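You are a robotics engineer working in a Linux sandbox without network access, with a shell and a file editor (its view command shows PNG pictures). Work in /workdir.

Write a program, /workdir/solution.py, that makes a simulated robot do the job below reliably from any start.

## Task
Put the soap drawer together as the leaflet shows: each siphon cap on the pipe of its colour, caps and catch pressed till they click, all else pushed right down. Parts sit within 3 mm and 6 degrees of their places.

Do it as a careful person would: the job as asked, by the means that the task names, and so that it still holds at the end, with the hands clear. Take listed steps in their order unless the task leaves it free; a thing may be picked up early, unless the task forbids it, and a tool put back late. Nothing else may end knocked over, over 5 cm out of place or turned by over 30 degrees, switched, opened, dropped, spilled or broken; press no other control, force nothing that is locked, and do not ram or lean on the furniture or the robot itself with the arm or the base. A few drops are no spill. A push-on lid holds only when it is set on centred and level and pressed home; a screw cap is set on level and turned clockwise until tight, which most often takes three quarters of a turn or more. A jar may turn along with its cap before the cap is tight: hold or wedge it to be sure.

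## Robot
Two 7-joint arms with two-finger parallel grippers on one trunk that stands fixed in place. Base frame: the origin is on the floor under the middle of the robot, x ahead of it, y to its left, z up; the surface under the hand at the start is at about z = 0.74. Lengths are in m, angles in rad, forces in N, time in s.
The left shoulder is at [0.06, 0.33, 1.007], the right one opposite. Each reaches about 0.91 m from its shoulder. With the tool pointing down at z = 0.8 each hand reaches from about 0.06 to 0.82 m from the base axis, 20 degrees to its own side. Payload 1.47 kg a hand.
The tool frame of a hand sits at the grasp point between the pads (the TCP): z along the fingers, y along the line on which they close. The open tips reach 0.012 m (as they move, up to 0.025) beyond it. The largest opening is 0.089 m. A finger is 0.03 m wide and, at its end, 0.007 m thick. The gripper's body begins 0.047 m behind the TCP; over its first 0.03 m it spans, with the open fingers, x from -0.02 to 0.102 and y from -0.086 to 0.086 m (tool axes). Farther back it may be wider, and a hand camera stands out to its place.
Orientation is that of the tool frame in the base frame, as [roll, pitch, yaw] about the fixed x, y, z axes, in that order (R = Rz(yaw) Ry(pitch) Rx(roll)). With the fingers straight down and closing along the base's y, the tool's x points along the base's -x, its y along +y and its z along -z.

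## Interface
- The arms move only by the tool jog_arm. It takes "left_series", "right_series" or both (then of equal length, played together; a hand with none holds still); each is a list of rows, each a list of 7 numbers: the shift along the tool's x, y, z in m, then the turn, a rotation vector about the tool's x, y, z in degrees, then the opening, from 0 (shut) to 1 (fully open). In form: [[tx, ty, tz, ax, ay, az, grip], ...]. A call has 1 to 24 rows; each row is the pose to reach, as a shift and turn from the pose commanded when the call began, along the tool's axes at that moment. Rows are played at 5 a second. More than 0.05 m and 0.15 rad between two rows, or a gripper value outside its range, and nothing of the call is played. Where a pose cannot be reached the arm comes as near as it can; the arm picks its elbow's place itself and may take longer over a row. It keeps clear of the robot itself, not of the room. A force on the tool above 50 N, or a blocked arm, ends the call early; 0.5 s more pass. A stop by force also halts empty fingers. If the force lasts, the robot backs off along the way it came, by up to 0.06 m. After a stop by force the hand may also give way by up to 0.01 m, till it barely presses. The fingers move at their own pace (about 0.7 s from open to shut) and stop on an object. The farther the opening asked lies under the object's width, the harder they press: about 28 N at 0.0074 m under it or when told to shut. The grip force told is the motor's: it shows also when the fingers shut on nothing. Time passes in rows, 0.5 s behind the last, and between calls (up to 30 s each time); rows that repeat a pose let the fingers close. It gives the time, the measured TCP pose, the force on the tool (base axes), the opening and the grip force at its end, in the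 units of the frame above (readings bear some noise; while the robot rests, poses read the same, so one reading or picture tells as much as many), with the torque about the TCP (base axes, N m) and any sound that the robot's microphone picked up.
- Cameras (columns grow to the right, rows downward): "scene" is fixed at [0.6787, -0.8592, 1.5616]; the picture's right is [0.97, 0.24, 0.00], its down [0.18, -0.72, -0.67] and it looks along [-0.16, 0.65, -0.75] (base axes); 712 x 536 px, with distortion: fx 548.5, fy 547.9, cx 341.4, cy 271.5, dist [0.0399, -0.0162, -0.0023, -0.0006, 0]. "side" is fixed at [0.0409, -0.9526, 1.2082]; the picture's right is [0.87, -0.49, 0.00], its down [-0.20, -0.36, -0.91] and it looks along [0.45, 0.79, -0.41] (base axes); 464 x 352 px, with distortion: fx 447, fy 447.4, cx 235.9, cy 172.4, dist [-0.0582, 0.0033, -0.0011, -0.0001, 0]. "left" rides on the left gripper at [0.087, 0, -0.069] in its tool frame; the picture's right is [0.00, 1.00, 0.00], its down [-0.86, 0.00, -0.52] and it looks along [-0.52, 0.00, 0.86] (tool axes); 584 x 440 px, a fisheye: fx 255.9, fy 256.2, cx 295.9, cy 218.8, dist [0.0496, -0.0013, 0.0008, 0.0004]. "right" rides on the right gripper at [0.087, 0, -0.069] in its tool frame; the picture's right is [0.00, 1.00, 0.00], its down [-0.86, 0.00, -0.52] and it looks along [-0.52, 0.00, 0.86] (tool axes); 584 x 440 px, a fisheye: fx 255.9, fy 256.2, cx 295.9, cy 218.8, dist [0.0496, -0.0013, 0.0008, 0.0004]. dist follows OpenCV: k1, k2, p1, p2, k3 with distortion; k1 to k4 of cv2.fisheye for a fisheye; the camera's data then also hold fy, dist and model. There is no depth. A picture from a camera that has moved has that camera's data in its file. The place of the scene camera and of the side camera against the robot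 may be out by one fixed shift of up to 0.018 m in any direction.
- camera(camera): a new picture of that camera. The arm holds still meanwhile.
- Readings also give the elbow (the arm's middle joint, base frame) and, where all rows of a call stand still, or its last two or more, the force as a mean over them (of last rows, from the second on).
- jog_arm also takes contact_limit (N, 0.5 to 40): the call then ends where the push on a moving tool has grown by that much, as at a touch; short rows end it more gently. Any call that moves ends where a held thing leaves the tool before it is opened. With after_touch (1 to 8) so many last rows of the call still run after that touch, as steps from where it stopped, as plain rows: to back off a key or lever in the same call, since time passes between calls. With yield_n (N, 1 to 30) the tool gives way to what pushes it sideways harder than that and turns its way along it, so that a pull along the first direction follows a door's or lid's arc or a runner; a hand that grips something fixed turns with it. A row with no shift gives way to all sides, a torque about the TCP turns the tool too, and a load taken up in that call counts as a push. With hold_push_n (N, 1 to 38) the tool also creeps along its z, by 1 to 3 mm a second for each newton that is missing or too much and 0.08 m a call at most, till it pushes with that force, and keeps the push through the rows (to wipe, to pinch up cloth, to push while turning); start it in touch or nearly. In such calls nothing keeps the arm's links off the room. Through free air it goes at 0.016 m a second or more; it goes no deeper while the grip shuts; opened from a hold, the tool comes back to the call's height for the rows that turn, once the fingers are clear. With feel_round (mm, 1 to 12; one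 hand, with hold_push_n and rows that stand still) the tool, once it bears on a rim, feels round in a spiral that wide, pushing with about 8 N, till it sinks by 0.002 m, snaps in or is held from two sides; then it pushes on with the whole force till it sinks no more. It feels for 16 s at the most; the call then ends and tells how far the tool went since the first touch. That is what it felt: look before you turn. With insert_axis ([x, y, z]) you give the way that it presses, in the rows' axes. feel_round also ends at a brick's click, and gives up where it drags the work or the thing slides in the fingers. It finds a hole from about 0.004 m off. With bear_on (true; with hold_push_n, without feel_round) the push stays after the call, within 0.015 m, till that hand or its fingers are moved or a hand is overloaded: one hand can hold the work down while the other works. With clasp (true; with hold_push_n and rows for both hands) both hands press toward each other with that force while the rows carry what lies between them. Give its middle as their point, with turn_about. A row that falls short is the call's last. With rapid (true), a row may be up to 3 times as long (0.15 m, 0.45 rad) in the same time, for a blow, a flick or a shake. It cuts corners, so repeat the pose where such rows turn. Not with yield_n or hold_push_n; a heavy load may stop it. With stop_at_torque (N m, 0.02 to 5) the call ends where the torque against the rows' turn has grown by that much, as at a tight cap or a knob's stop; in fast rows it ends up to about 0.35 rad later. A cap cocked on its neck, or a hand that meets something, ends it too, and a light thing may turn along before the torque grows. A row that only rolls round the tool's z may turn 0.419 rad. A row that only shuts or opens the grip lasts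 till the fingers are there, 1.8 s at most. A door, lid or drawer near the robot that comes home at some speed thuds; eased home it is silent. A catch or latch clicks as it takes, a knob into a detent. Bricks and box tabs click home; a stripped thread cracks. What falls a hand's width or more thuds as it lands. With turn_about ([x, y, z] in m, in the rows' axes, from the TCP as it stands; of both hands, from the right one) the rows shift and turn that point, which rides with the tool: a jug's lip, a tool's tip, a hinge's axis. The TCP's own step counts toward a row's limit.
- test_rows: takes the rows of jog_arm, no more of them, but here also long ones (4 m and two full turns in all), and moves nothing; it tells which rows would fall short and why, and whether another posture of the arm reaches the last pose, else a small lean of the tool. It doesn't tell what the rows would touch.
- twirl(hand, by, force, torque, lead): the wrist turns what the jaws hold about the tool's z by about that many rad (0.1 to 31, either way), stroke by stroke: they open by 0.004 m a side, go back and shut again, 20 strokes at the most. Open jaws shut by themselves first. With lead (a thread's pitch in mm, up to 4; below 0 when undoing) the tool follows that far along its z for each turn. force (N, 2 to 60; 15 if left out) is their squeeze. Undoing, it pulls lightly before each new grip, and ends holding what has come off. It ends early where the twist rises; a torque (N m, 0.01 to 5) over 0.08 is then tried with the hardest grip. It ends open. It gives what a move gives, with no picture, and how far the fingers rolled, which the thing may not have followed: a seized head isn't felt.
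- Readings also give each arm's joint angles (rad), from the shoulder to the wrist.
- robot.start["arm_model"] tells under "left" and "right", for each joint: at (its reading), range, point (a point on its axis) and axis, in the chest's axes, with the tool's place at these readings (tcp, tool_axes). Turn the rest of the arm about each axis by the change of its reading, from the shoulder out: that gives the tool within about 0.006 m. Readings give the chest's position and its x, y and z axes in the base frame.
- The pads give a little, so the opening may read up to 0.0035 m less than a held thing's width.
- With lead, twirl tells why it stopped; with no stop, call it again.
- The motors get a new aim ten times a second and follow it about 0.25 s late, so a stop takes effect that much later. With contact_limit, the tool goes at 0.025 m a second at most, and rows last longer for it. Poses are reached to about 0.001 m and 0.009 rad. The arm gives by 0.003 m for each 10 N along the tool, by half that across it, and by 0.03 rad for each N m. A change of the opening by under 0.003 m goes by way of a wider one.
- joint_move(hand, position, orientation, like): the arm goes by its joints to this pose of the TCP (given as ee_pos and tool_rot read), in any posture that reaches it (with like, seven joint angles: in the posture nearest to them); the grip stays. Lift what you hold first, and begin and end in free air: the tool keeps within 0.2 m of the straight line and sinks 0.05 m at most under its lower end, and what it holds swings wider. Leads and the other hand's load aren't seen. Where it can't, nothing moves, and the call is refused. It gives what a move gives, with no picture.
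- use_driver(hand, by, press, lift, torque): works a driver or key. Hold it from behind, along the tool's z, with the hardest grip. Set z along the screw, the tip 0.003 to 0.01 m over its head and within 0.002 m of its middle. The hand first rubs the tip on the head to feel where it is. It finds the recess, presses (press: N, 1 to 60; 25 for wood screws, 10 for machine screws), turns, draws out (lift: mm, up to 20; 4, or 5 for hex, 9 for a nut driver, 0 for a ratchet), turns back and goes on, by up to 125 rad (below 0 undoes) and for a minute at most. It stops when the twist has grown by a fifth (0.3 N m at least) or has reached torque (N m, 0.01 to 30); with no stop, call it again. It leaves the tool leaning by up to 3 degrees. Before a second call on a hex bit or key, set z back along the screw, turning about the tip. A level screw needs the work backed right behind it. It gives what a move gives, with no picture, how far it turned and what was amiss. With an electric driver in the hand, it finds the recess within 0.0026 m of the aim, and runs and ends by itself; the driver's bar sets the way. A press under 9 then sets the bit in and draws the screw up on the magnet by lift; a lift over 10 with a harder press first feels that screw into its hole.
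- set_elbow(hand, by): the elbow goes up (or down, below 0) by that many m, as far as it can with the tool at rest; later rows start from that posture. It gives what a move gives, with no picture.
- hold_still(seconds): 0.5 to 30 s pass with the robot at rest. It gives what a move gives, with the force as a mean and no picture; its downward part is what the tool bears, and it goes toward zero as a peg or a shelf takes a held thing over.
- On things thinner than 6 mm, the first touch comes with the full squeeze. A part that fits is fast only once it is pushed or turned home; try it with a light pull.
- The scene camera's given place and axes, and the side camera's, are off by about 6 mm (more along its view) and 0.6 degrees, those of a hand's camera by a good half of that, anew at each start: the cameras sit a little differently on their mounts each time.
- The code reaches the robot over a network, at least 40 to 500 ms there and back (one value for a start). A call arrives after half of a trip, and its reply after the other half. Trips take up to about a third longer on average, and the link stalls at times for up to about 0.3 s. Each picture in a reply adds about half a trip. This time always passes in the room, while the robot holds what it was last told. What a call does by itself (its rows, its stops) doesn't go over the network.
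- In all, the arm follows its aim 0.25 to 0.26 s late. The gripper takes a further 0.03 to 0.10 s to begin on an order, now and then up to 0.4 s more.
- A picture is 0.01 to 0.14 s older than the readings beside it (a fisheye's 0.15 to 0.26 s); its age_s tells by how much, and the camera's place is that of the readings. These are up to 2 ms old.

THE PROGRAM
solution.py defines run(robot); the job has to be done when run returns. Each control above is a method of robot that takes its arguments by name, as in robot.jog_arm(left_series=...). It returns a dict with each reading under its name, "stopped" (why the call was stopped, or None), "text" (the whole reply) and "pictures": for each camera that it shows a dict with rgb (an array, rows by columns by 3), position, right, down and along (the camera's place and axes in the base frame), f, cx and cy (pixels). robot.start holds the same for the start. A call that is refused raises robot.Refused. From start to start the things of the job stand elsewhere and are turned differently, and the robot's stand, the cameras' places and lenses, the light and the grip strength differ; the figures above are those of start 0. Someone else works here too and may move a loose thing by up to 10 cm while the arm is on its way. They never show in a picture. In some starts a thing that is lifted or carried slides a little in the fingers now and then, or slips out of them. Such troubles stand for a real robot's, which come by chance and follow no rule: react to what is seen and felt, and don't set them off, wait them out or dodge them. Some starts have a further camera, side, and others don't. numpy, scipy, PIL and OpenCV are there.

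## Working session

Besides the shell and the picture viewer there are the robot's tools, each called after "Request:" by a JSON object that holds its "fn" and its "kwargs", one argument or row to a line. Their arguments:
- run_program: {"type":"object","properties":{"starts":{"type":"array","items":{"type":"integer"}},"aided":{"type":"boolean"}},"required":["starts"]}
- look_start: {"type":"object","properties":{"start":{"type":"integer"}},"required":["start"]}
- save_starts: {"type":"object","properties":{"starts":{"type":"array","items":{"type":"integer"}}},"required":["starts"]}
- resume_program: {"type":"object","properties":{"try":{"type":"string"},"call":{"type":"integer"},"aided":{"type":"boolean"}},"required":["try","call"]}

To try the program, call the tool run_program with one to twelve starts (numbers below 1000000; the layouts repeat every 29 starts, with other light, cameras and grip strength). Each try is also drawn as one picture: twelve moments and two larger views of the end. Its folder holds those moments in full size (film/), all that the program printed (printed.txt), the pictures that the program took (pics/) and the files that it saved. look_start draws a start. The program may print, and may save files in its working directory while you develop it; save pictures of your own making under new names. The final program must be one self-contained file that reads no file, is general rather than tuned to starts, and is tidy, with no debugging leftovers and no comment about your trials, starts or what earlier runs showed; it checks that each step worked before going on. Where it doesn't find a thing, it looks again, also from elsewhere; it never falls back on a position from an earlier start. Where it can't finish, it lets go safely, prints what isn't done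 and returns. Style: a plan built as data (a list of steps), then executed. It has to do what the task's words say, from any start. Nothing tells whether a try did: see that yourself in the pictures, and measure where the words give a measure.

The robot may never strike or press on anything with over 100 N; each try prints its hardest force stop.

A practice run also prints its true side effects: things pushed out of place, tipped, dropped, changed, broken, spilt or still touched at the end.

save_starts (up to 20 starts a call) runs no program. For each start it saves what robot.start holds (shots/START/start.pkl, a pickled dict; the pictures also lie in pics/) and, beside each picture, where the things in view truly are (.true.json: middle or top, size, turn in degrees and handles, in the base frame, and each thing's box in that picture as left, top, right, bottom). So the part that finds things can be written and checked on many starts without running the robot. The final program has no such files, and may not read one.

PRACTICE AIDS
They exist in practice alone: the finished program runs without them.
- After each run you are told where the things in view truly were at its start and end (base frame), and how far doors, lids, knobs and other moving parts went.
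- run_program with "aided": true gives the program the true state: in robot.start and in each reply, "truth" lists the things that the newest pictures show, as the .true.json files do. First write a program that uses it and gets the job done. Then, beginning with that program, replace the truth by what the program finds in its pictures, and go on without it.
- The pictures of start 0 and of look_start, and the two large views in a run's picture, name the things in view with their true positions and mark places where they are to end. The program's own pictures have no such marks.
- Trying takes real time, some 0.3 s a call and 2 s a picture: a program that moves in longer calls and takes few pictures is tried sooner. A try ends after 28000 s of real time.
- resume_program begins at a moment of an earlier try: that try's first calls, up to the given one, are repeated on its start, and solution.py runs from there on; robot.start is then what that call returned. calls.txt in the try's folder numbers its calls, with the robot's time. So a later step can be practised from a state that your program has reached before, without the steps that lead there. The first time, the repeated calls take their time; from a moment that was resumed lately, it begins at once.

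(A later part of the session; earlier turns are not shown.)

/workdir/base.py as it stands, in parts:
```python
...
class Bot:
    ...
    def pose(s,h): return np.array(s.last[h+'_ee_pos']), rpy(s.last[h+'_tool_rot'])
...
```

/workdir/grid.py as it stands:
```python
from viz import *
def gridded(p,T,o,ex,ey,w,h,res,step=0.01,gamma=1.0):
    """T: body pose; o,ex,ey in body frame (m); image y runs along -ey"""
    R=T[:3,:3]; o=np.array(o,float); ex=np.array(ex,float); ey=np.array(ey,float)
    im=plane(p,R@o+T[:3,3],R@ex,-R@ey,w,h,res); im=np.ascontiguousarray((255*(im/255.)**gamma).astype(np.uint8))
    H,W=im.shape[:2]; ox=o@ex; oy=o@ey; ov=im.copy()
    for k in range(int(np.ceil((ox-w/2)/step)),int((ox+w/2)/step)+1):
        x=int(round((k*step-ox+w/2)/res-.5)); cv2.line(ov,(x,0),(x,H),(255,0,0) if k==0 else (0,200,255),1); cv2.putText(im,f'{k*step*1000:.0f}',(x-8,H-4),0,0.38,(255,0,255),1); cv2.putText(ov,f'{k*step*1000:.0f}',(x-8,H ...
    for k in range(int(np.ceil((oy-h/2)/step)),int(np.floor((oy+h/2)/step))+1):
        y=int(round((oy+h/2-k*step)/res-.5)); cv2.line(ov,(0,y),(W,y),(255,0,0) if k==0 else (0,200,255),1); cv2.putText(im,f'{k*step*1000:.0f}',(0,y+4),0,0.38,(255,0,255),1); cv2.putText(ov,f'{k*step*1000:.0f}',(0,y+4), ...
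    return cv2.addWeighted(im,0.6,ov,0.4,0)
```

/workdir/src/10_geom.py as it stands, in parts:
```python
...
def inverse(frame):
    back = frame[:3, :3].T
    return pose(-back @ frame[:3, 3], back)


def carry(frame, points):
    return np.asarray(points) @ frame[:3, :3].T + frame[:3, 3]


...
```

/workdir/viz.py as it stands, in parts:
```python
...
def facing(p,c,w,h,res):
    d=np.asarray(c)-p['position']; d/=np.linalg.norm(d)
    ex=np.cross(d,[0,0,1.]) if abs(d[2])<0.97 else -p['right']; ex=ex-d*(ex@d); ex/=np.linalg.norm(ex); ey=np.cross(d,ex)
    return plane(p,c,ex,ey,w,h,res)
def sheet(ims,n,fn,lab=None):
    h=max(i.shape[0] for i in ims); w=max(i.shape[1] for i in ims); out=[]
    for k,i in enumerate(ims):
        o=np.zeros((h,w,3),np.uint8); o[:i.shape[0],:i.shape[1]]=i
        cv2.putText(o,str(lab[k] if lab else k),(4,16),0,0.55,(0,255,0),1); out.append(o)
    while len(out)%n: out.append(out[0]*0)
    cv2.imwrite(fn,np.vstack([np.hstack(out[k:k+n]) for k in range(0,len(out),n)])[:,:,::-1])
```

```bash
cd /workdir; cat base.py exp.py; cat m2.py; cat t2.py; python -c "
import pickle
for s in (24,6,13,8):
    P=pickle.load(open(f'runs/006_start{s}/pics.pkl','rb'))
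    print(s,[(i,p['tag'],p['cam'][0]) for i,p in enumerate(P)])
print(P[0].keys()); print(P[0]['truth'][:2] if P[0].get('truth') else None)
"
```

```text
import numpy as np, cv2, pickle, os, time
from scipy.spatial.transform import Rotation as Rot

def rpy(r): return Rot.from_euler('xyz', r).as_matrix()
def Rz(a): return Rot.from_rotvec([0,0,a]).as_matrix()
def Ry(a): return Rot.from_rotvec([0,a,0]).as_matrix()
def Rx(a): return Rot.from_rotvec([a,0,0]).as_matrix()
DOWN=np.diag([-1.,1,-1])
CAM=np.array([0.087,0,-0.069]); ALONG=np.array([-0.517,0,0.856])
class Bot:
    def __init__(s,robot):
        s.r=robot; s.last=robot.start; s.cmd={}; s.grip={}; s.pics=[]
        for h in ('left','right'):
            s.cmd[h]=s.pose(h); s.grip[h]=min(1,s.last[h+'_opening']/0.089)
    def pose(s,h): return np.array(s.last[h+'_ee_pos']), rpy(s.last[h+'_tool_rot'])
    def move(s,h,p,R=None,grip=None,step=0.045,**kw):
        p0,R0=s.cmd[h]; p=np.array(p,float)
        if R is None: R=R0
        if grip is not None: s.grip[h]=grip
        rv=Rot.from_matrix(R0.T@R).as_rotvec()
        n=int(max(1,np.ceil(np.linalg.norm(p-p0)/step),np.ceil(np.linalg.norm(rv)/0.14)))
        d=(p-p0); i=0
        while i<n:
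            m=min(24,n-i); pc,Rc=s.cmd[h]; rows=[]
            for k in range(1,m+1):
                f=(i+k)/n; pk=p0+d*f; Rk=R0@Rot.from_rotvec(rv*f).as_matrix()
                rows.append([*map(float,Rc.T@(pk-pc)),*map(float,np.degrees(Rot.from_matrix(Rc.T@Rk).as_rotvec())),s.grip[h]])
            s.last=s.r.jog_arm(**{h+'_series':rows},**kw); s.cmd[h]=(pk,Rk); i+=m
            pm,Rm=s.pose(h)
            if s.last['stopped'] or np.linalg.norm(pm-pk)>0.01:
                log('STOP',s.last['stopped'],pm-pk); s.cmd[h]=(pm,Rm); break
        return s.last
    def look(s,h,target,dist,yaw=0,pitch=0):
        R=Rz(yaw)@Ry(-pitch)@DOWN
        p=np.array(target)-R@ALONG*dist-R@CAM
        s.move(h,p,R); return s.snap(h)
    def snap(s,c):
        r=s.r.camera(camera=c); p=r['pictures'][c]; p['cam']=c; p['truth']=r.get('truth'); s.pics.append(p); return p
    def save(s): pickle.dump(s.pics,open('pics.pkl','wb'))
LOG=open('log.txt','w')
def log(*a): print(*a,file=LOG,flush=True)
def tip(w): return 0.025-0.055+np.sqrt(0.055**2-(w/2-0.009)**2)
def jm(b,h,p,R):
    b.last=b.r.joint_move(hand=h,position=list(map(float,p)),orientation=Rot.from_matrix(R).as_euler('xyz').tolist()); b.cmd[h]=(np.array(p,float),R)
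def rd(b,h,s): L=b.last; log(s,L['time'],L[h+'_ee_pos'],L[h+'_tool_rot'],L[h+'_force'],L[h+'_moment'],L[h+'_opening'],L[h+'_grip_force'],L['stopped'],{k:v for k,v in L.items() if not k.startswith(('left_','right_','chest','truth','pic','text','time','stopped'))})
def still(b,h,n=3): b.last=b.r.jog_arm(**{h+'_series':[[0,0,0,0,0,0,b.grip[h]]]*n})
def snap(b,c,tag):
    p=b.snap(c); p['tag']=tag; p['read']={k:v for k,v in b.last.items() if k not in('pictures','truth')}; b.save()
def best(b,h,p,Rs):
    a=Arm(b.r.start,h); out=[]
    for R in Rs:
        for q7 in (-2,0,2):
            q=np.array(b.last[h+'_joint angles']); q[6]=q7; q,e=a.ik(np.array(p),R,q)
            out.append((e*1000+abs(q[6]),len(out),R))
    return min(out)[2]
def calib(b,h,c):
    for yaw,pt,d in ((0.5,-0.3,0.25),(2.0,-0.1,0.22),(3.5,-0.5,0.22)):
        R=Rz(yaw if h=='left' else -yaw)@Ry(-pt)@DOWN
        try: jm(b,h,np.array(c)-R@ALONG*d-R@CAM,R)
        except b.r.Refused as e: log('ref',e); continue
        still(b,h); snap(b,h,'cal')
def show(b,h,t,ang,w,depth,off=0):
    c=np.array(t['centre']); yaw=np.radians(t['yaw']); top=t['foot_top_z'][1]
    c=c+Rz(yaw)@np.array(off)
    R=best(b,h,[c[0],c[1],0.85],[Rz(yaw+ang+k*np.pi)@DOWN for k in (0,1)])
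    jm(b,h,[c[0],c[1],0.95],R); g=(w+0.016)/0.089
    z=top-depth+tip(w); b.move(h,[c[0],c[1],z+0.05],grip=g); still(b,h); snap(b,h,t['name']+' pre')
    b.move(h,[c[0],c[1],z],contact_limit=8); rd(b,h,t['name']+' down')
    b.move(h,[c[0],c[1],z],grip=0); rd(b,h,'shut'); still(b,h); rd(b,h,'shut')
    b.move(h,[c[0],c[1],0.95]); still(b,h); rd(b,h,'up'); snap(b,h,t['name']+' own')
    o='left' if h=='right' else 'right'; s=1 if h=='left' else -1
    for k in range(4):
        Rk=Rz(k*np.pi/2+0.5*s)@DOWN; jm(b,h,[0.5,0.0 if t['size'][0]+t['size'][1]<0.2 else s*0.04,1.025],Rk); still(b,h); snap(b,o,t['name']+' side')
    jm(b,h,[c[0],c[1],0.95],R); b.move(h,[c[0],c[1],z+0.02]); b.move(h,[c[0],c[1],z],contact_limit=5); rd(b,h,'back'); b.move(h,b.cmd[h][0],grip=g); still(b,h); b.move(h,[c[0],c[1],0.95])
def run(robot):
    b=Bot(robot); T={t['name'].split()[-1] if 'long' not in t['name'] else 'long':t for t in robot.start['truth']}
    sh=T['shell']; c=np.array(sh['centre']); k=round(c[0]*100),sh['yaw']; log(k)
    b.move('right',[0.35,-0.45,1.05]); 
    if k in ((59,-16),(54,-89)):
        calib(b,'left',c); jm(b,'left',[0.4,0.4,1.05],DOWN); calib(b,'right',c); jm(b,'right',[0.4,-0.4,1.05],DOWN)
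        h,o,s=('left','right',1) if k[1]==-16 else ('right','left',-1)
        R=Rz(s*1.1)@Ry(-1.2)@DOWN; jm(b,o,np.array([0.5,0,0.99])-R@ALONG*0.19-R@CAM,R)
        if h=='left':
            show(b,h,T['long'],np.pi/2,0.003,0.018,[0,-0.025,0]); show(b,h,T['divider'],0,0.003,0.018,[0,0,0]); show(b,h,T['catch'],np.pi/2,0.028,0.011,[0,0,0])
        else:
            show(b,h,T['cap'],0,0.024,0.014,[0,0,0]);show(b,h,T['cup'],np.pi/2,0.046,0.014,[0,0,0]);show(b,h,T['sieve'],0,0.004,0.016,[0,0,0]);show(b,h,T['cover'],0,0.036,0.011,[0,-0.018,0]);show(b,h,T['panel'],0,0.012,0.013,[0,0,0])
    elif k==(58,-90):
        h='left'; jm(b,h,[0.6,0.42,0.9],Rz(1.5)@DOWN); rd(b,h,'jm'); still(b,h,2); rd(b,h,'still')
        for tg in ([0.62,0.40,0.82],[0.55,0.45,0.86],[0.6,0.42,0.80]):
            b.move(h,tg); rd(b,h,f'to {tg}'); still(b,h,1); rd(b,h,'still'); still(b,h,1); rd(b,h,'still')
        p=np.array(tg)
        for d in ([.0003,0,0],[.0003,0,0],[.0003,0,0],[-.0003,0,0],[-.0003,0,0],[-.001,0,0],[0,.0005,0],[0,.0005,0],[0,-.0005,0],[0,-.002,0]):
            p=p+d; b.move(h,p); rd(b,h,f'small {p}')
        for a in (0.004,0.008,0.004,0): b.move(h,p,Rz(1.5+a)@DOWN); rd(b,h,f'yaw {a}')
        for g in (1,0.7,0.4,0.03):
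            b.move(h,[0.6,0.42,0.775],grip=g); still(b,h,4); b.move(h,[0.6,0.42,0.745],contact_limit=4,step=0.002); rd(b,h,f'touch {g}'); still(b,h); rd(b,h,'  then'); b.cmd[h]=b.pose(h)
        b.move(h,b.cmd[h][0]-[0,0,0.002]); rd(b,h,'2mm more'); b.cmd[h]=b.pose(h)
        b.move(h,[0.6,0.42,0.95]); yaw=np.radians(sh['yaw']); w=c+Rz(yaw)@[-0.0765,-0.008-0.02,0]
        R=best(b,h,[w[0],w[1],0.85],[Rz(yaw+np.pi/2+k*np.pi)@DOWN for k in (0,1)]); jm(b,h,[w[0],w[1],0.95],R)
        b.move(h,[w[0],w[1],0.85],grip=0.25); b.move(h,[w[0],w[1],0.80],contact_limit=8); b.move(h,[w[0],w[1],0.80],grip=0); still(b,h); rd(b,h,'wall')
        for d in (0.002,0.005,0.02,0.045,0.07):
            b.move(h,[w[0]+d,w[1],0.80],contact_limit=20); rd(b,h,f'drag {d}')
        b.move(h,b.cmd[h][0]+[0,0,0.02]); still(b,h); rd(b,h,'lift'); snap(b,'scene','lift'); b.move(h,b.cmd[h][0]-[0,0,0.02],contact_limit=10)
        b.move(h,b.cmd[h][0],grip=0.25); still(b,h); b.move(h,[w[0],w[1],0.95])
    else:
        h='left'; calib(b,h,c); r=np.array(T['rack']['centre']); Rs=Rz(np.radians(sh['yaw']))
        for tg,yaw,pt,d in ((r,0.5,-0.4,0.25),(r,2,0,0.2),(r,0,0.2,0.2),(c+Rs@[0.041,0.105,0.014],3.14,-0.3,0.15),(c+Rs@[0.041,0.105,0.014],-2.2,0.15,0.17),(c+Rs@[0.041,0.105,0.014],-1.57,0.3,0.19),(c+Rs@[-0.08,0,0],-1.57,0.3,0.22),(c+Rs@[0,-0.11,0],-1.2,0.3,0.22),(c+Rs@[0.041,0.052,0],0,-0.54,0.17),(c+Rs@[0.041,0.052,0],0,0,0.18),(T['long']['centre'],0,-0.5,0.17),(T['long']['centre'],1.5,0,0.17)):
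            R=Rz(yaw)@Ry(-pt)@DOWN; p=np.array(tg)-R@ALONG*d-R@CAM
            try: jm(b,h,p+[0,0,0.1],R); b.move(h,p); still(b,h); snap(b,h,'close'); b.move(h,p+[0,0,0.1])
            except robot.Refused as e: log('ref',e)
from dev import *
P=pickle.load(open('runs/004_start1/pics.pkl','rb'))
L=Lens(); L.twist,F=pickle.load(open('cal004L.pkl','rb'))
C=[corrected(p,View(p,L,None)) for p in P[:36]]
for i in range(9,24): print(i,carry(inverse(F),C[i]['position'])*1000,end=';')
r=0.000105; g=2.0
ims=[gridded(C[16],F,[0.005,-0.096,0.025],X,Z,0.05,0.06,r,0.005,g),
 gridded(C[15],F,[0.005,-0.098,0.046],X,Y,0.05,0.06,r,0.005,g),
 gridded(C[14],F,[0.041,0.11,0.040],X,Y,0.05,0.06,r,0.005,g),
 gridded(C[14],F,[0.005,0.096,0.046],X,Y,0.05,0.06,r,0.005,g),
 gridded(C[12],F,[0.069,0.0,0.025],Y,Z,0.05,0.06,r,0.005,g),
 gridded(C[13],F,[-0.069,0.045,0.025],Y,Z,0.05,0.06,r,0.005,g),
 gridded(C[9],F,[-0.035,-0.04,0.011],X,Y,0.08,0.096,r*1.6,0.005,g),
 gridded(C[22],F,[0.041,0.11,0.040],X,Y,0.05,0.06,r,0.005,g)]
sheet(ims,4,'v/a.png')
import pickle, json, glob, numpy as np, cv2
T={}
for s in range(29):
    d={}
    for f in glob.glob(f'shots/{s}/pics/*.true.json'):
        for t in json.load(open(f))['things']: d[t['name']]=t
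    T[s]=d
names=sorted(set(n for d in T.values() for n in d))
for n in names:
    if 'leaflet' in n or 'orange' in n or 'green' in n:
        print(n,set((T[s][n]['tilt'],T[s][n]['centre'][2]) for s in T if n in T[s])); 
        if 'leaflet' not in n: continue
    print(n, set(tuple(T[s][n]['size']) for s in T if n in T[s]))
    o=[]
    for s in T:
        if n in T[s]:
            t=T[s][n]
            o.append(f"{s}:({t['centre'][0]:.2f},{t['centre'][1]:.2f}"+(f",z{t['centre'][2]}" if 'long' in n or 'catch' in n else '')+(f",{t['yaw']:.0f}" if 'cap' not in n else '')+(f",T{t['tilt']}" if t['tilt'] else '')+')')
    print('  ',' '.join(o))
24 [(0, 'cal', 'l'), (1, 'cal', 'l'), (2, 'cal', 'l'), (3, 'cal', 'r'), (4, 'cal', 'r'), (5, 'cal', 'r'), (6, 'long grey divider pre', 'l'), (7, 'long grey divider own', 'l'), (8, 'long grey divider side', 'r'), (9, 'long grey divider side', 'r'), (10, 'long grey divider side', 'r'), (11, 'long grey divider side', 'r'), (12, 'short orange divider pre', 'l'), (13, 'short orange divider own', 'l'), (14, 'short orange divider side', 'r'), (15, 'short orange divider side', 'r'), (16, 'short orange divider side', 'r'), (17, 'short orange divider side', 'r'), (18, 'red release catch pre', 'l'), (19, 'red release catch own', 'l'), (20, 'red release catch side', 'r'), (21, 'red release catch side', 'r'), (22, 'red release catch side', 'r'), (23, 'red release catch side', 'r')]
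6 [(0, 'cal', 'l'), (1, 'cal', 'l'), (2, 'cal', 'l'), (3, 'cal', 'r'), (4, 'cal', 'r'), (5, 'cal', 'r'), (6, 'yellow siphon cap pre', 'r'), (7, 'yellow siphon cap own', 'r'), (8, 'yellow siphon cap side', 'l'), (9, 'yellow siphon cap side', 'l'), (10, 'yellow siphon cap side', 'l'), (11, 'yellow siphon cap side', 'l'), (12, 'purple gel cup pre', 'r'), (13, 'purple gel cup own', 'r'), (14, 'purple gel cup side', 'l'), (15, 'purple gel cup side', 'l'), (16, 'purple gel cup side', 'l'), (17, 'purple gel cup side', 'l'), (18, 'black powder sieve pre', 'r'), (19, 'black powder sieve own', 'r'), (20, 'black powder sieve side', 'l'), (21, 'black powder sieve side', 'l'), (22, 'black powder sieve side', 'l'), (23, 'black powder sieve side', 'l'), (24, 'teal softener cover pre', 'r'), (25, 'teal softener cover own', 'r'), (26, 'teal softener cover side', 'l'), (27, 'teal softener cover side', 'l'), (28, 'teal softener cover side', 'l'), (29, 'teal softener cover side', 'l'), (30, 'white front panel pre', 'r'), (31, 'white front panel own', 'r'), (32, 'white front panel side', 'l'), (33, 'white front panel side', 'l'), (34, 'white front panel side', 'l'), (35, 'white front panel side', 'l')]
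13 [(0, 'cal', 'l'), (1, 'cal', 'l'), (2, 'cal', 'l'), (3, 'close', 'l'), (4, 'close', 'l'), (5, 'close', 'l'), (6, 'close', 'l'), (7, 'close', 'l'), (8, 'close', 'l'), (9, 'close', 'l'), (10, 'close', 'l'), (11, 'close', 'l')]
8 [(0, 'lift', 's')]
dict_keys(['position', 'right', 'down', 'along', 'f', 'cx', 'cy', 'fy', 'dist', 'model', 'age_s', 'rgb', 'cam', 'truth', 'tag', 'read'])
[{'name': 'soap drawer shell', 'centre': [0.6, -0.058, 0.766], 'size': [0.168, 0.226, 0.052], 'yaw': -96.0, 'tilt': 0, 'foot_top_z': [0.74, 0.792]}, {'name': 'long grey divider', 'centre': [0.41, 0.271, 0.747], 'size': [0.015, 0.202, 0.048], 'yaw': -78.0, 'tilt': 90, 'foot_top_z': [0.74, 0.755]}]
```

```bash
cd /workdir; cat > a.py <<'E'
from dev import *
P=pickle.load(open('runs/006_start24/pics.pkl','rb'))
sheet([P[i]['rgb'] for i in (6,7,12,13,18,19)],3,'v/a.png',[P[i]['tag'] for i in (6,7,12,13,18,19)])
Q=pickle.load(open('runs/006_start6/pics.pkl','rb'))
ids=(6,7,13,19,25,31)
sheet([Q[i]['rgb'] for i in ids],3,'v/b.png',[Q[i]['tag'] for i in ids])
E
python a.py
```

```text
(no output)
```

View /workdir/v/a.png

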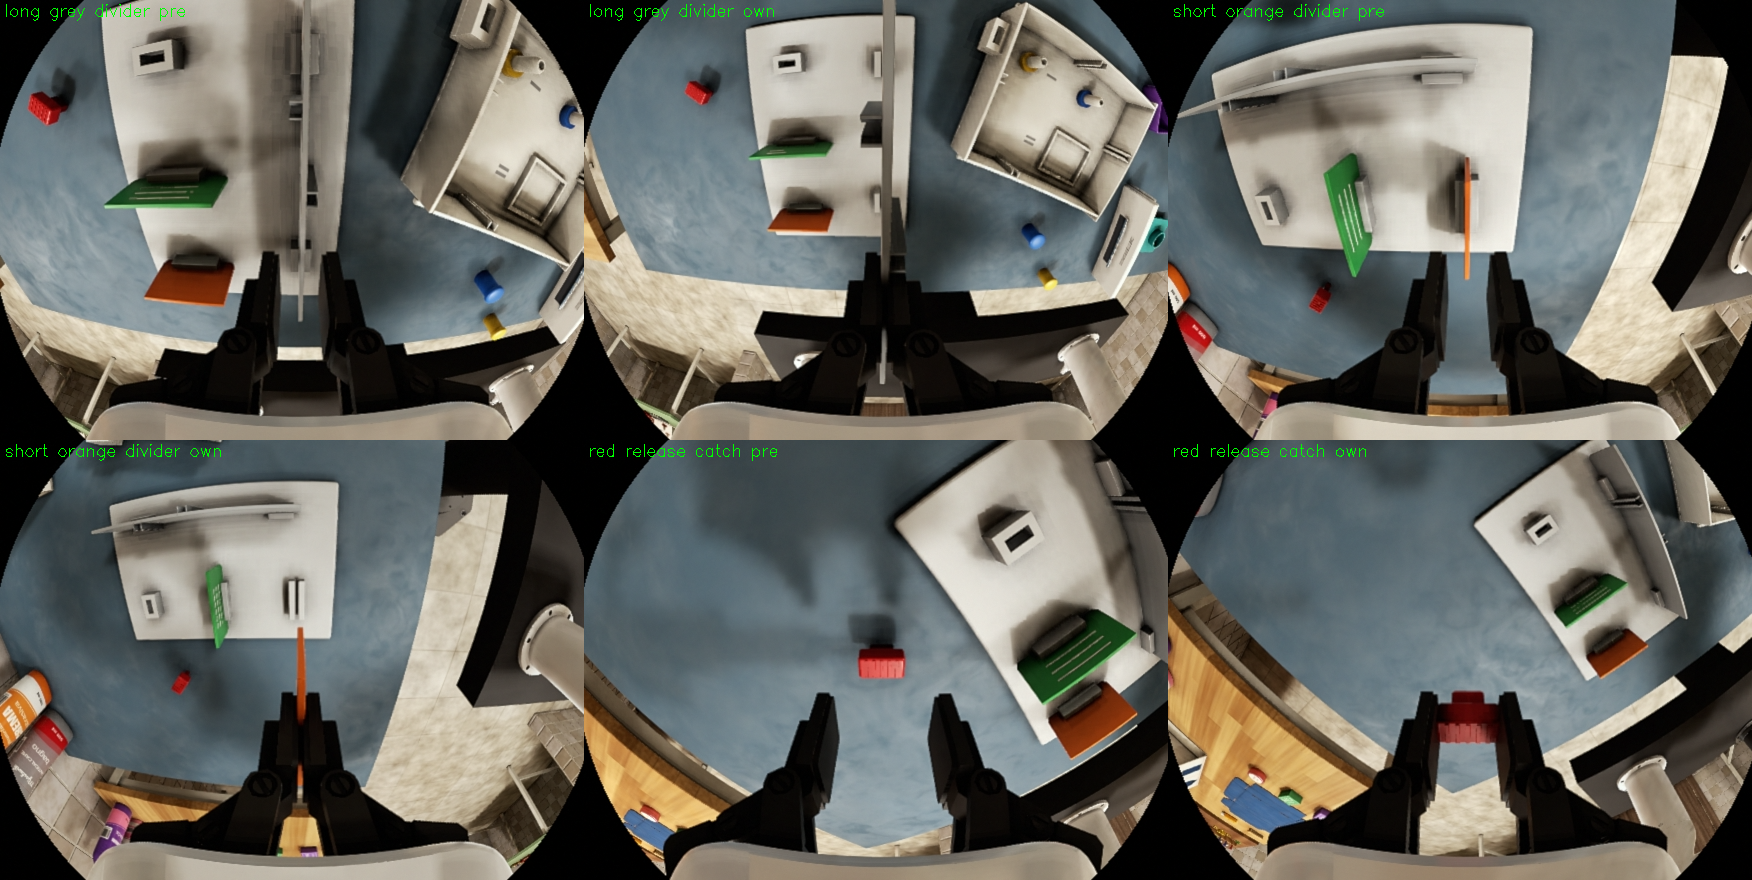

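View /workdir/v/b.png

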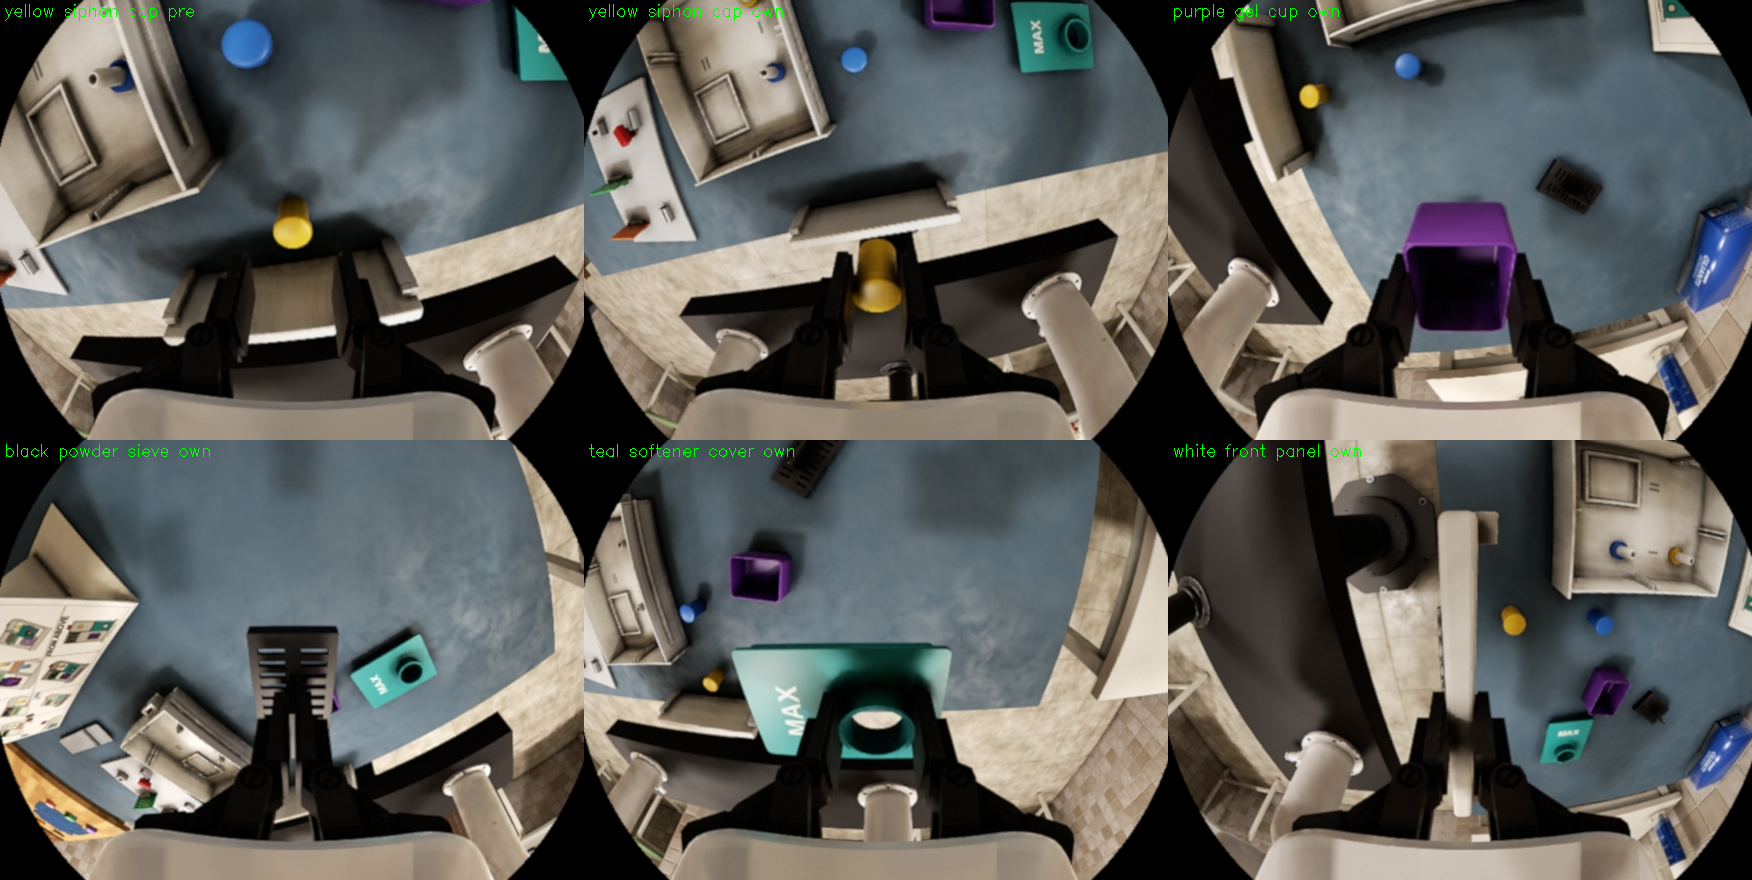

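```bash
cd /workdir; cat > a.py <<'E'
from dev import *
from scipy.spatial.transform import Rotation as Rot
def tool(p,h): return pose(p['read'][h+'_ee_pos'],Rot.from_euler('xyz',p['read'][h+'_tool_rot']).as_matrix())
P=pickle.load(open('runs/006_start24/pics.pkl','rb'))
Q=pickle.load(open('runs/006_start6/pics.pkl','rb'))
def g(im,ga=0.6): return (255*(im/255.)**ga).astype(np.uint8)
ims=[g(facing(P[i],carry(tool(P[i],'left'),[0,0,0.03]),0.24,0.12,0.00028),.8) for i in (8,9,10,11)]
sheet(ims,2,'v/a.png')
ims=[g(facing(P[i],carry(tool(P[i],'left'),[0,0,0.025]),0.09,0.07,0.0002),.7) for i in (14,15,16,17,20,21,22,23)]
ims+=[g(facing(Q[i],carry(tool(Q[i],'right'),[0,0,0.025]),0.09,0.07,0.0002),.7) for i in (8,9,12+2,15,20,21,22,23)]
sheet(ims,4,'v/b.png')
E
python a.py
```

```text
(no output)
```

View /workdir/v/a.png

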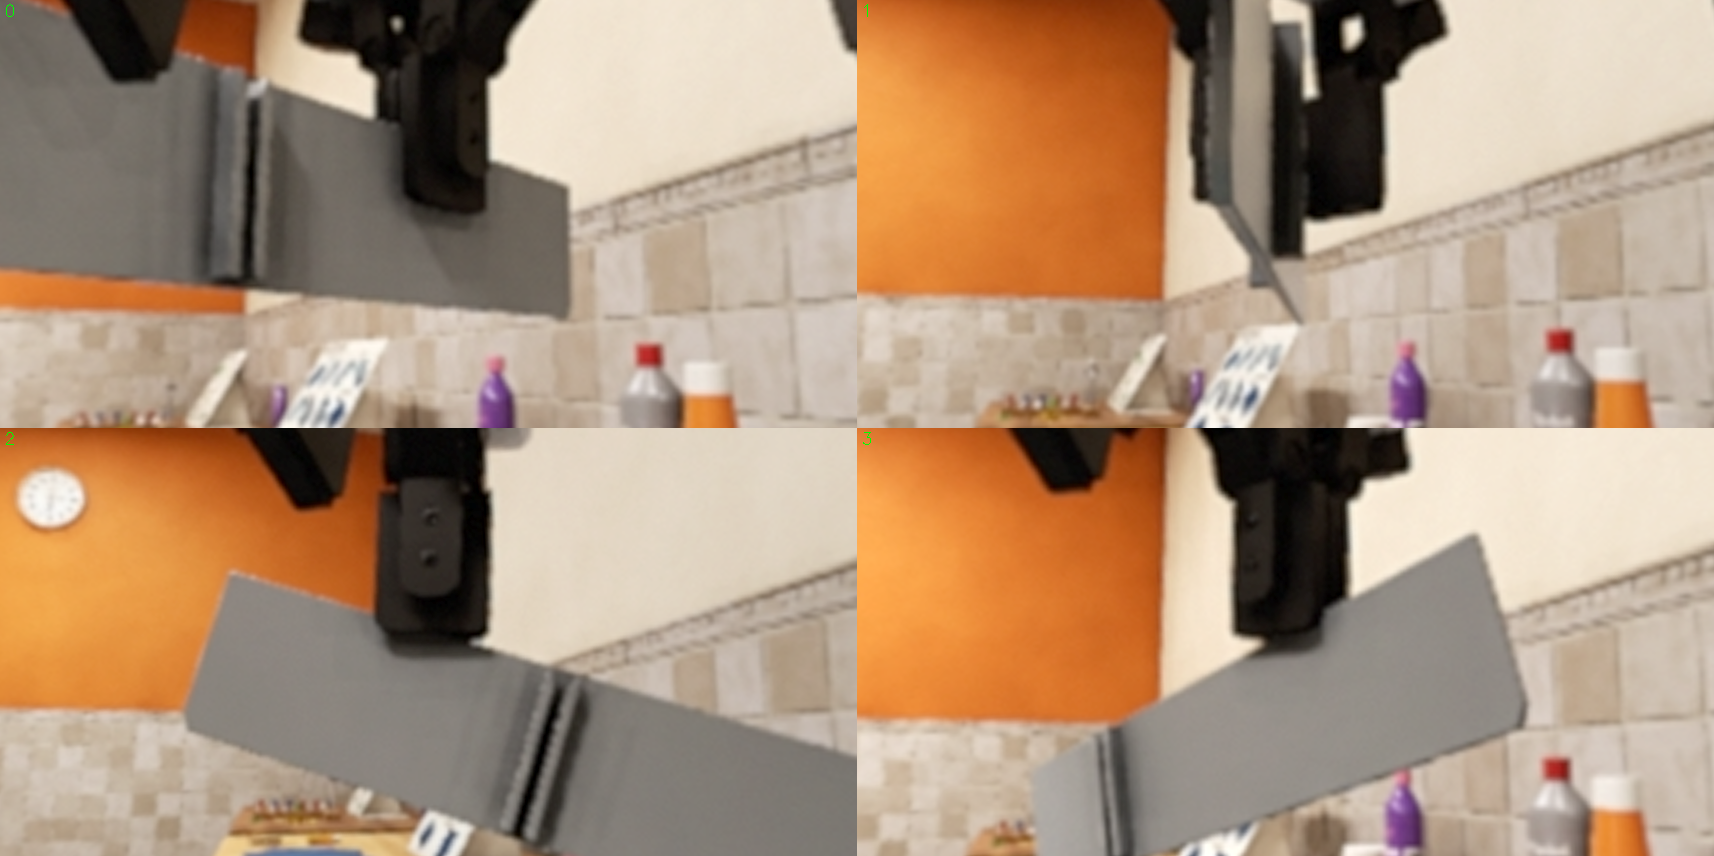

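View /workdir/v/b.png

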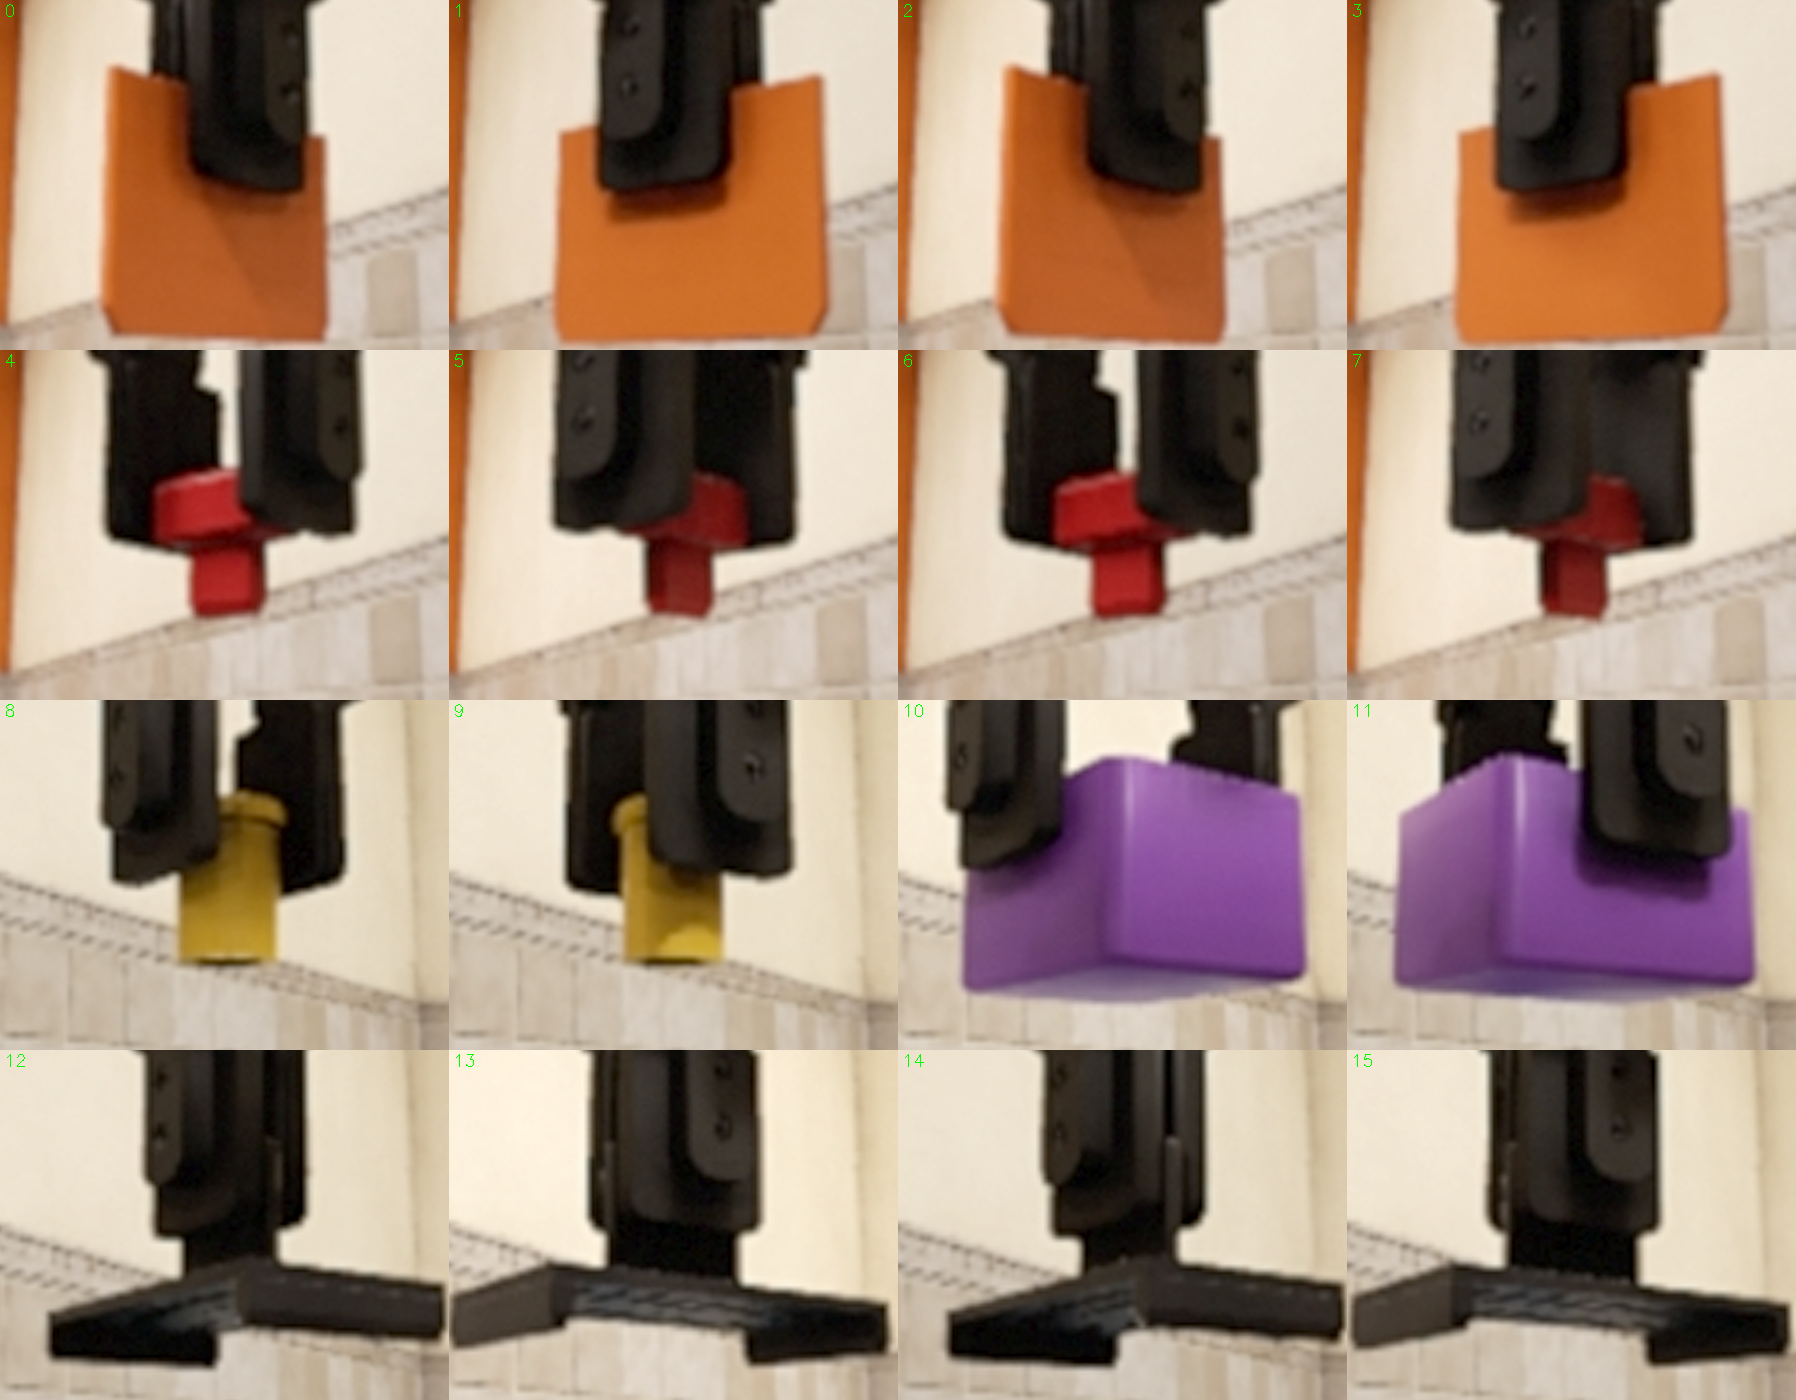

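```bash
cd /workdir; cat > a.py <<'E'
from dev import *
from scipy.spatial.transform import Rotation as Rot
def tool(p,h): return pose(p['read'][h+'_ee_pos'],Rot.from_euler('xyz',p['read'][h+'_tool_rot']).as_matrix())
P=pickle.load(open('runs/006_start24/pics.pkl','rb'))
Q=pickle.load(open('runs/006_start6/pics.pkl','rb'))
for S,h in ((P,'left'),(Q,'right')):
  for i,p in enumerate(S):
    n=p['tag'].rsplit(' ',1)[0]
    for t in p['truth']:
        if t['name']==n:
            T=tool(p,h); print(i,p['tag'],carry(inverse(T),t['centre'])*1000,t['tilt'],t['yaw'],round(np.degrees(p['read'][h+'_tool_rot'][2]),1),p['read'][h+'_opening'],p['read'][h+'_grip_force'])
E
python a.py; grep -n -A12 "long grey divider down" runs/006_start24/log.txt | cut -c1-200 | head -8
```

```text
6 long grey divider pre [23.873  1.836 78.701] 0 -89.0 0.9 0.018 0.1
7 long grey divider own [24.105 -0.103 28.3  ] 0 -89.0 0.9 0.0029 24.2
8 long grey divider side [23.36  -0.032 28.6  ] 0 119.0 -151.3 0.0029 24.9
9 long grey divider side [22.433 21.777 28.298] 3 158.0 -67.1 0.0327 27.8
10 long grey divider side [29.852 -0.978 56.735] 17 -109.0 -18.3 0.0031 24.6
11 long grey divider side [30.104 -0.692 57.403] 16 28.0 118.6 0.0031 25.0
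12 short orange divider pre [-0.358 -0.071 80.099] 0 -89.0 -88.9 0.0187 0.1
13 short orange divider own [ 0.143 -0.283 31.2  ] 0 -89.0 -88.9 0.0026 25.3
14 short orange divider side [-0.553 -0.445 30.4  ] 0 -151.0 -151.3 0.0026 25.0
15 short orange divider side [-0.153  0.314 30.802] 0 -61.0 -61.2 0.0026 25.2
16 short orange divider side [-0.052 -0.114 30.8  ] 0 29.0 28.8 0.0026 25.1
17 short orange divider side [-0.273 -0.358 30.999] 0 118.0 118.4 0.0026 24.8
18 red release catch pre [ 0.806 -1.084 77.601] 0 51.0 -39.1 0.0438 0.1
19 red release catch own [ 0.907  0.15  26.4  ] 0 51.0 -39.1 0.0278 28.3
20 red release catch side [ 0.287 -0.538 26.9  ] 0 -61.0 -151.4 0.0278 27.8
21 red release catch side [-0.078  0.087 26.101] 0 28.0 -61.7 0.0278 27.4
22 red release catch side [ 0.724  0.12  26.798] 0 119.0 28.6 0.0278 28.3
23 red release catch side [ 0.304  0.268 26.9  ] 0 -151.0 118.5 0.0278 27.9
6 yellow siphon cap pre [ 0.236 -0.901 75.298] 0 166.0 -14.0 0.0401 0.0
7 yellow siphon cap own [ 0.025 -0.621 24.298] 1 166.0 -14.0 0.0236 28.3
8 yellow siphon cap side [-0.251 -0.559 24.9  ] 1 -29.0 151.2 0.0236 27.6
9 yellow siphon cap side [-0.095 -0.186 24.7  ] 1 62.0 -118.4 0.0236 28.0
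10 yellow siphon cap side [-0.193 -0.311 24.901] 1 151.0 -28.9 0.0236 28.1
11 yellow siphon cap side [ 0.309  0.016 25.001] 1 -119.0 61.1 0.0236 28.4
12 purple gel cup pre [ 1.058  0.754 78.2  ] 0 -11.0 78.8 0.062 0.1
13 purple gel cup own [ 0.118 -0.414 28.3  ] 0 -11.0 78.8 0.046 27.3
14 purple gel cup side [-0.041 -0.076 27.701] 0 61.0 151.3 0.046 27.8
15 purple gel cup side [ 0.12  -0.423 27.5  ] 0 151.0 -118.5 0.046 27.6
16 purple gel cup side [ 0.086 -0.459 27.698] 0 -119.0 -28.9 0.046 27.7
17 purple gel cup side [-0.007 -0.012 27.7  ] 0 -29.0 61.0 0.046 27.3
18 black powder sieve pre [ 0.079 -2.523 79.196] 0 -36.0 -36.0 0.0202 0.0
19 black powder sieve own [-0.977 -0.12  28.798] 0 -36.0 -36.0 0.0046 25.6
20 black powder sieve side [ 0.28   0.094 28.399] 0 152.0 151.5 0.0046 26.1
21 black powder sieve side [-0.132 -0.306 28.801] 0 -118.0 -118.4 0.0046 25.2
22 black powder sieve side [-0.457  0.152 29.099] 0 -29.0 -28.9 0.0046 25.5
23 black powder sieve side [-0.307 -0.34  28.899] 0 62.0 61.5 0.0046 25.7
24 teal softener cover pre [ -2.329 -16.622  76.467] 0 0.0 0.0 0.0519 0.1
25 teal softener cover own [ -1.453 -18.084  26.308] 0 0.0 0.0 0.0362 27.7
26 teal softener cover side [ -0.787 -17.949  26.108] 0 151.0 151.3 0.0362 27.2
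27 teal softener cover side [ -0.688 -17.846  25.789] 0 -119.0 -118.5 0.0362 28.7
28 teal softener cover side [ -0.844 -17.788  26.394] 0 -29.0 -28.9 0.0362 28.2
29 teal softener cover side [ -0.701 -17.478  26.537] 0 61.0 61.4 0.0362 27.4
30 white front panel pre [-0.361  0.78  93.8  ] 0 -93.0 87.2 0.028 0.0
31 white front panel own [-0.173  0.741 44.7  ] 1 -93.0 87.0 0.012 27.9
32 white front panel side [-0.582  1.157 45.102] 1 -29.0 151.4 0.012 27.8
33 white front panel side [-0.584  1.207 44.498] 1 61.0 -118.6 0.012 28.2
34 white front panel side [-0.526  1.44  45.199] 1 151.0 -28.9 0.012 27.8
35 white front panel side [-0.581  1.203 45.001] 0 -119.0 61.3 0.012 28.0
2:long grey divider down 46.1 [0.5218, 0.2076, 0.8002] [3.141, 0.0, 0.016] [-0.3, 0.4, 0.2] [-0.03, -0.03, 0.01] 0.018 0.0 None {"left joints allow a turn about the tool's z of": [4.014, -3.491]}
3-shut 47.1 [0.5218, 0.2075, 0.8001] [3.141, 0.0, 0.014] [-0.6, -0.7, 0.4] [-0.05, 0.01, -0.09] 0.0029 25.1 None {"left joints allow a turn about the tool's z of": [4.014, -3.491]}
4-shut 48.4 [0.5218, 0.2075, 0.8001] [3.14, 0.0, 0.014] [-0.6, -1.2, -0.5] [-0.02, -0.04, -0.04] 0.0029 24.9 None {"left joints allow a turn about the tool's z of": [4.014, -3.491]}
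5-up 51.2 [0.5229, 0.2065, 0.9493] [3.142, 0.0, 0.016] [0.3, 0.6, -0.8] [0.01, 0.04, -0.01] 0.0029 24.2 None {"left joints allow a turn about the tool's z of": [3.316, -2.618]}
6-STOP stopped in row 1 (left hand): the force on the tool changed by as much as was asked; the commanded pose now lies on the row's line, as far along as the tool got [ 0.00189619 -0.00046369  0.0173
7-back 75.1 [0.5229, 0.2061, 0.8198] [-3.142, -0.009, 0.021] [-0.1, 0.4, 2.3] [0.05, 0.04, 0.0] 0.0 20.0 stopped in row 1 (left hand): the force on the tool changed by as much as was asked; the comman
8-short orange divider down 86.3 [0.4611, 0.2954, 0.8029] [3.142, 0.0, -1.553] [-0.1, -0.8, -0.1] [0.01, 0.0, 0.03] 0.0187 0.1 None {"left joints allow a turn about the tool's z of": [2.443, -4.363], 
9-shut 87.5 [0.461, 0.2959, 0.8029] [3.142, -0.002, -1.552] [-0.1, -0.6, 0.6] [-0.01, 0.01, 0.0] 0.0026 24.7 None {"left joints allow a turn about the tool's z of": [2.443, -4.363], 'stops so far': '1
```

```bash
cd /workdir; cat > a.py <<'E'
from dev import *
from scipy.spatial.transform import Rotation as Rot
def tool(p,h): return pose(p['read'][h+'_ee_pos'],Rot.from_euler('xyz',p['read'][h+'_tool_rot']).as_matrix())
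Q=pickle.load(open('runs/006_start6/pics.pkl','rb'))
def g(im,ga=0.6): return (255*(im/255.)**ga).astype(np.uint8)
ims=[g(facing(Q[i],carry(tool(Q[i],'right'),[0,-0.018,0.03]),0.15,0.06,0.00018),.7) for i in (26,27,28,29)]
ims+=[g(facing(Q[i],carry(tool(Q[i],'right'),[0,0,0.05]),0.25,0.1,0.0003),1.5) for i in (32,33,34,35)]
sheet(ims,2,'v/a.png')
P=pickle.load(open('runs/006_start13/pics.pkl','rb'))
sheet([P[i]['rgb'] for i in range(3,12)],3,'v/b.png',list(range(3,12)))
E
python a.py; grep -E "^(wall|drag|lift)" runs/006_start8/log.txt | cut -c1-130
```

```text
wall 69.7 [0.5556, 0.0766, 0.7995] [-3.14, -0.002, -0.002] [0.2, -0.8, 0.4] [-0.01, 0.01, -0.04] 0.0 22.7 None {"left joints allow
drag 0.002 70.6 [0.5575, 0.0769, 0.7992] [-3.14, -0.002, -0.002] [-1.0, 0.2, 0.1] [-0.02, 0.02, 0.0] 0.0 23.0 None {"left joints a
drag 0.005 71.5 [0.5602, 0.0769, 0.7995] [-3.14, 0.0, -0.002] [0.0, 0.5, 0.0] [0.02, 0.0, 0.0] 0.0 23.1 None {"left joints allow a
drag 0.02 72.8 [0.576, 0.0769, 0.7999] [-3.14, 0.0, -0.002] [0.3, -0.6, -0.3] [0.0, -0.01, 0.02] 0.0 22.7 None {"left joints allow
drag 0.045 74.5 [0.601, 0.0762, 0.8] [-3.14, 0.0, -0.002] [1.0, -0.1, 0.4] [0.05, 0.03, -0.03] 0.0 22.5 None {"left joints allow a
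drag 0.07 76.2 [0.6254, 0.0761, 0.8] [-3.14, 0.0, -0.002] [-0.2, 0.3, 0.1] [-0.02, -0.03, 0.03] 0.0 22.9 None {"left joints allow 
lift 78.6 [0.6253, 0.0767, 0.8196] [-3.14, -0.002, -0.002] [0.8, 0.2, -0.5] [-0.02, -0.03, -0.03] 0.0 23.2 None {"left joints allo
```

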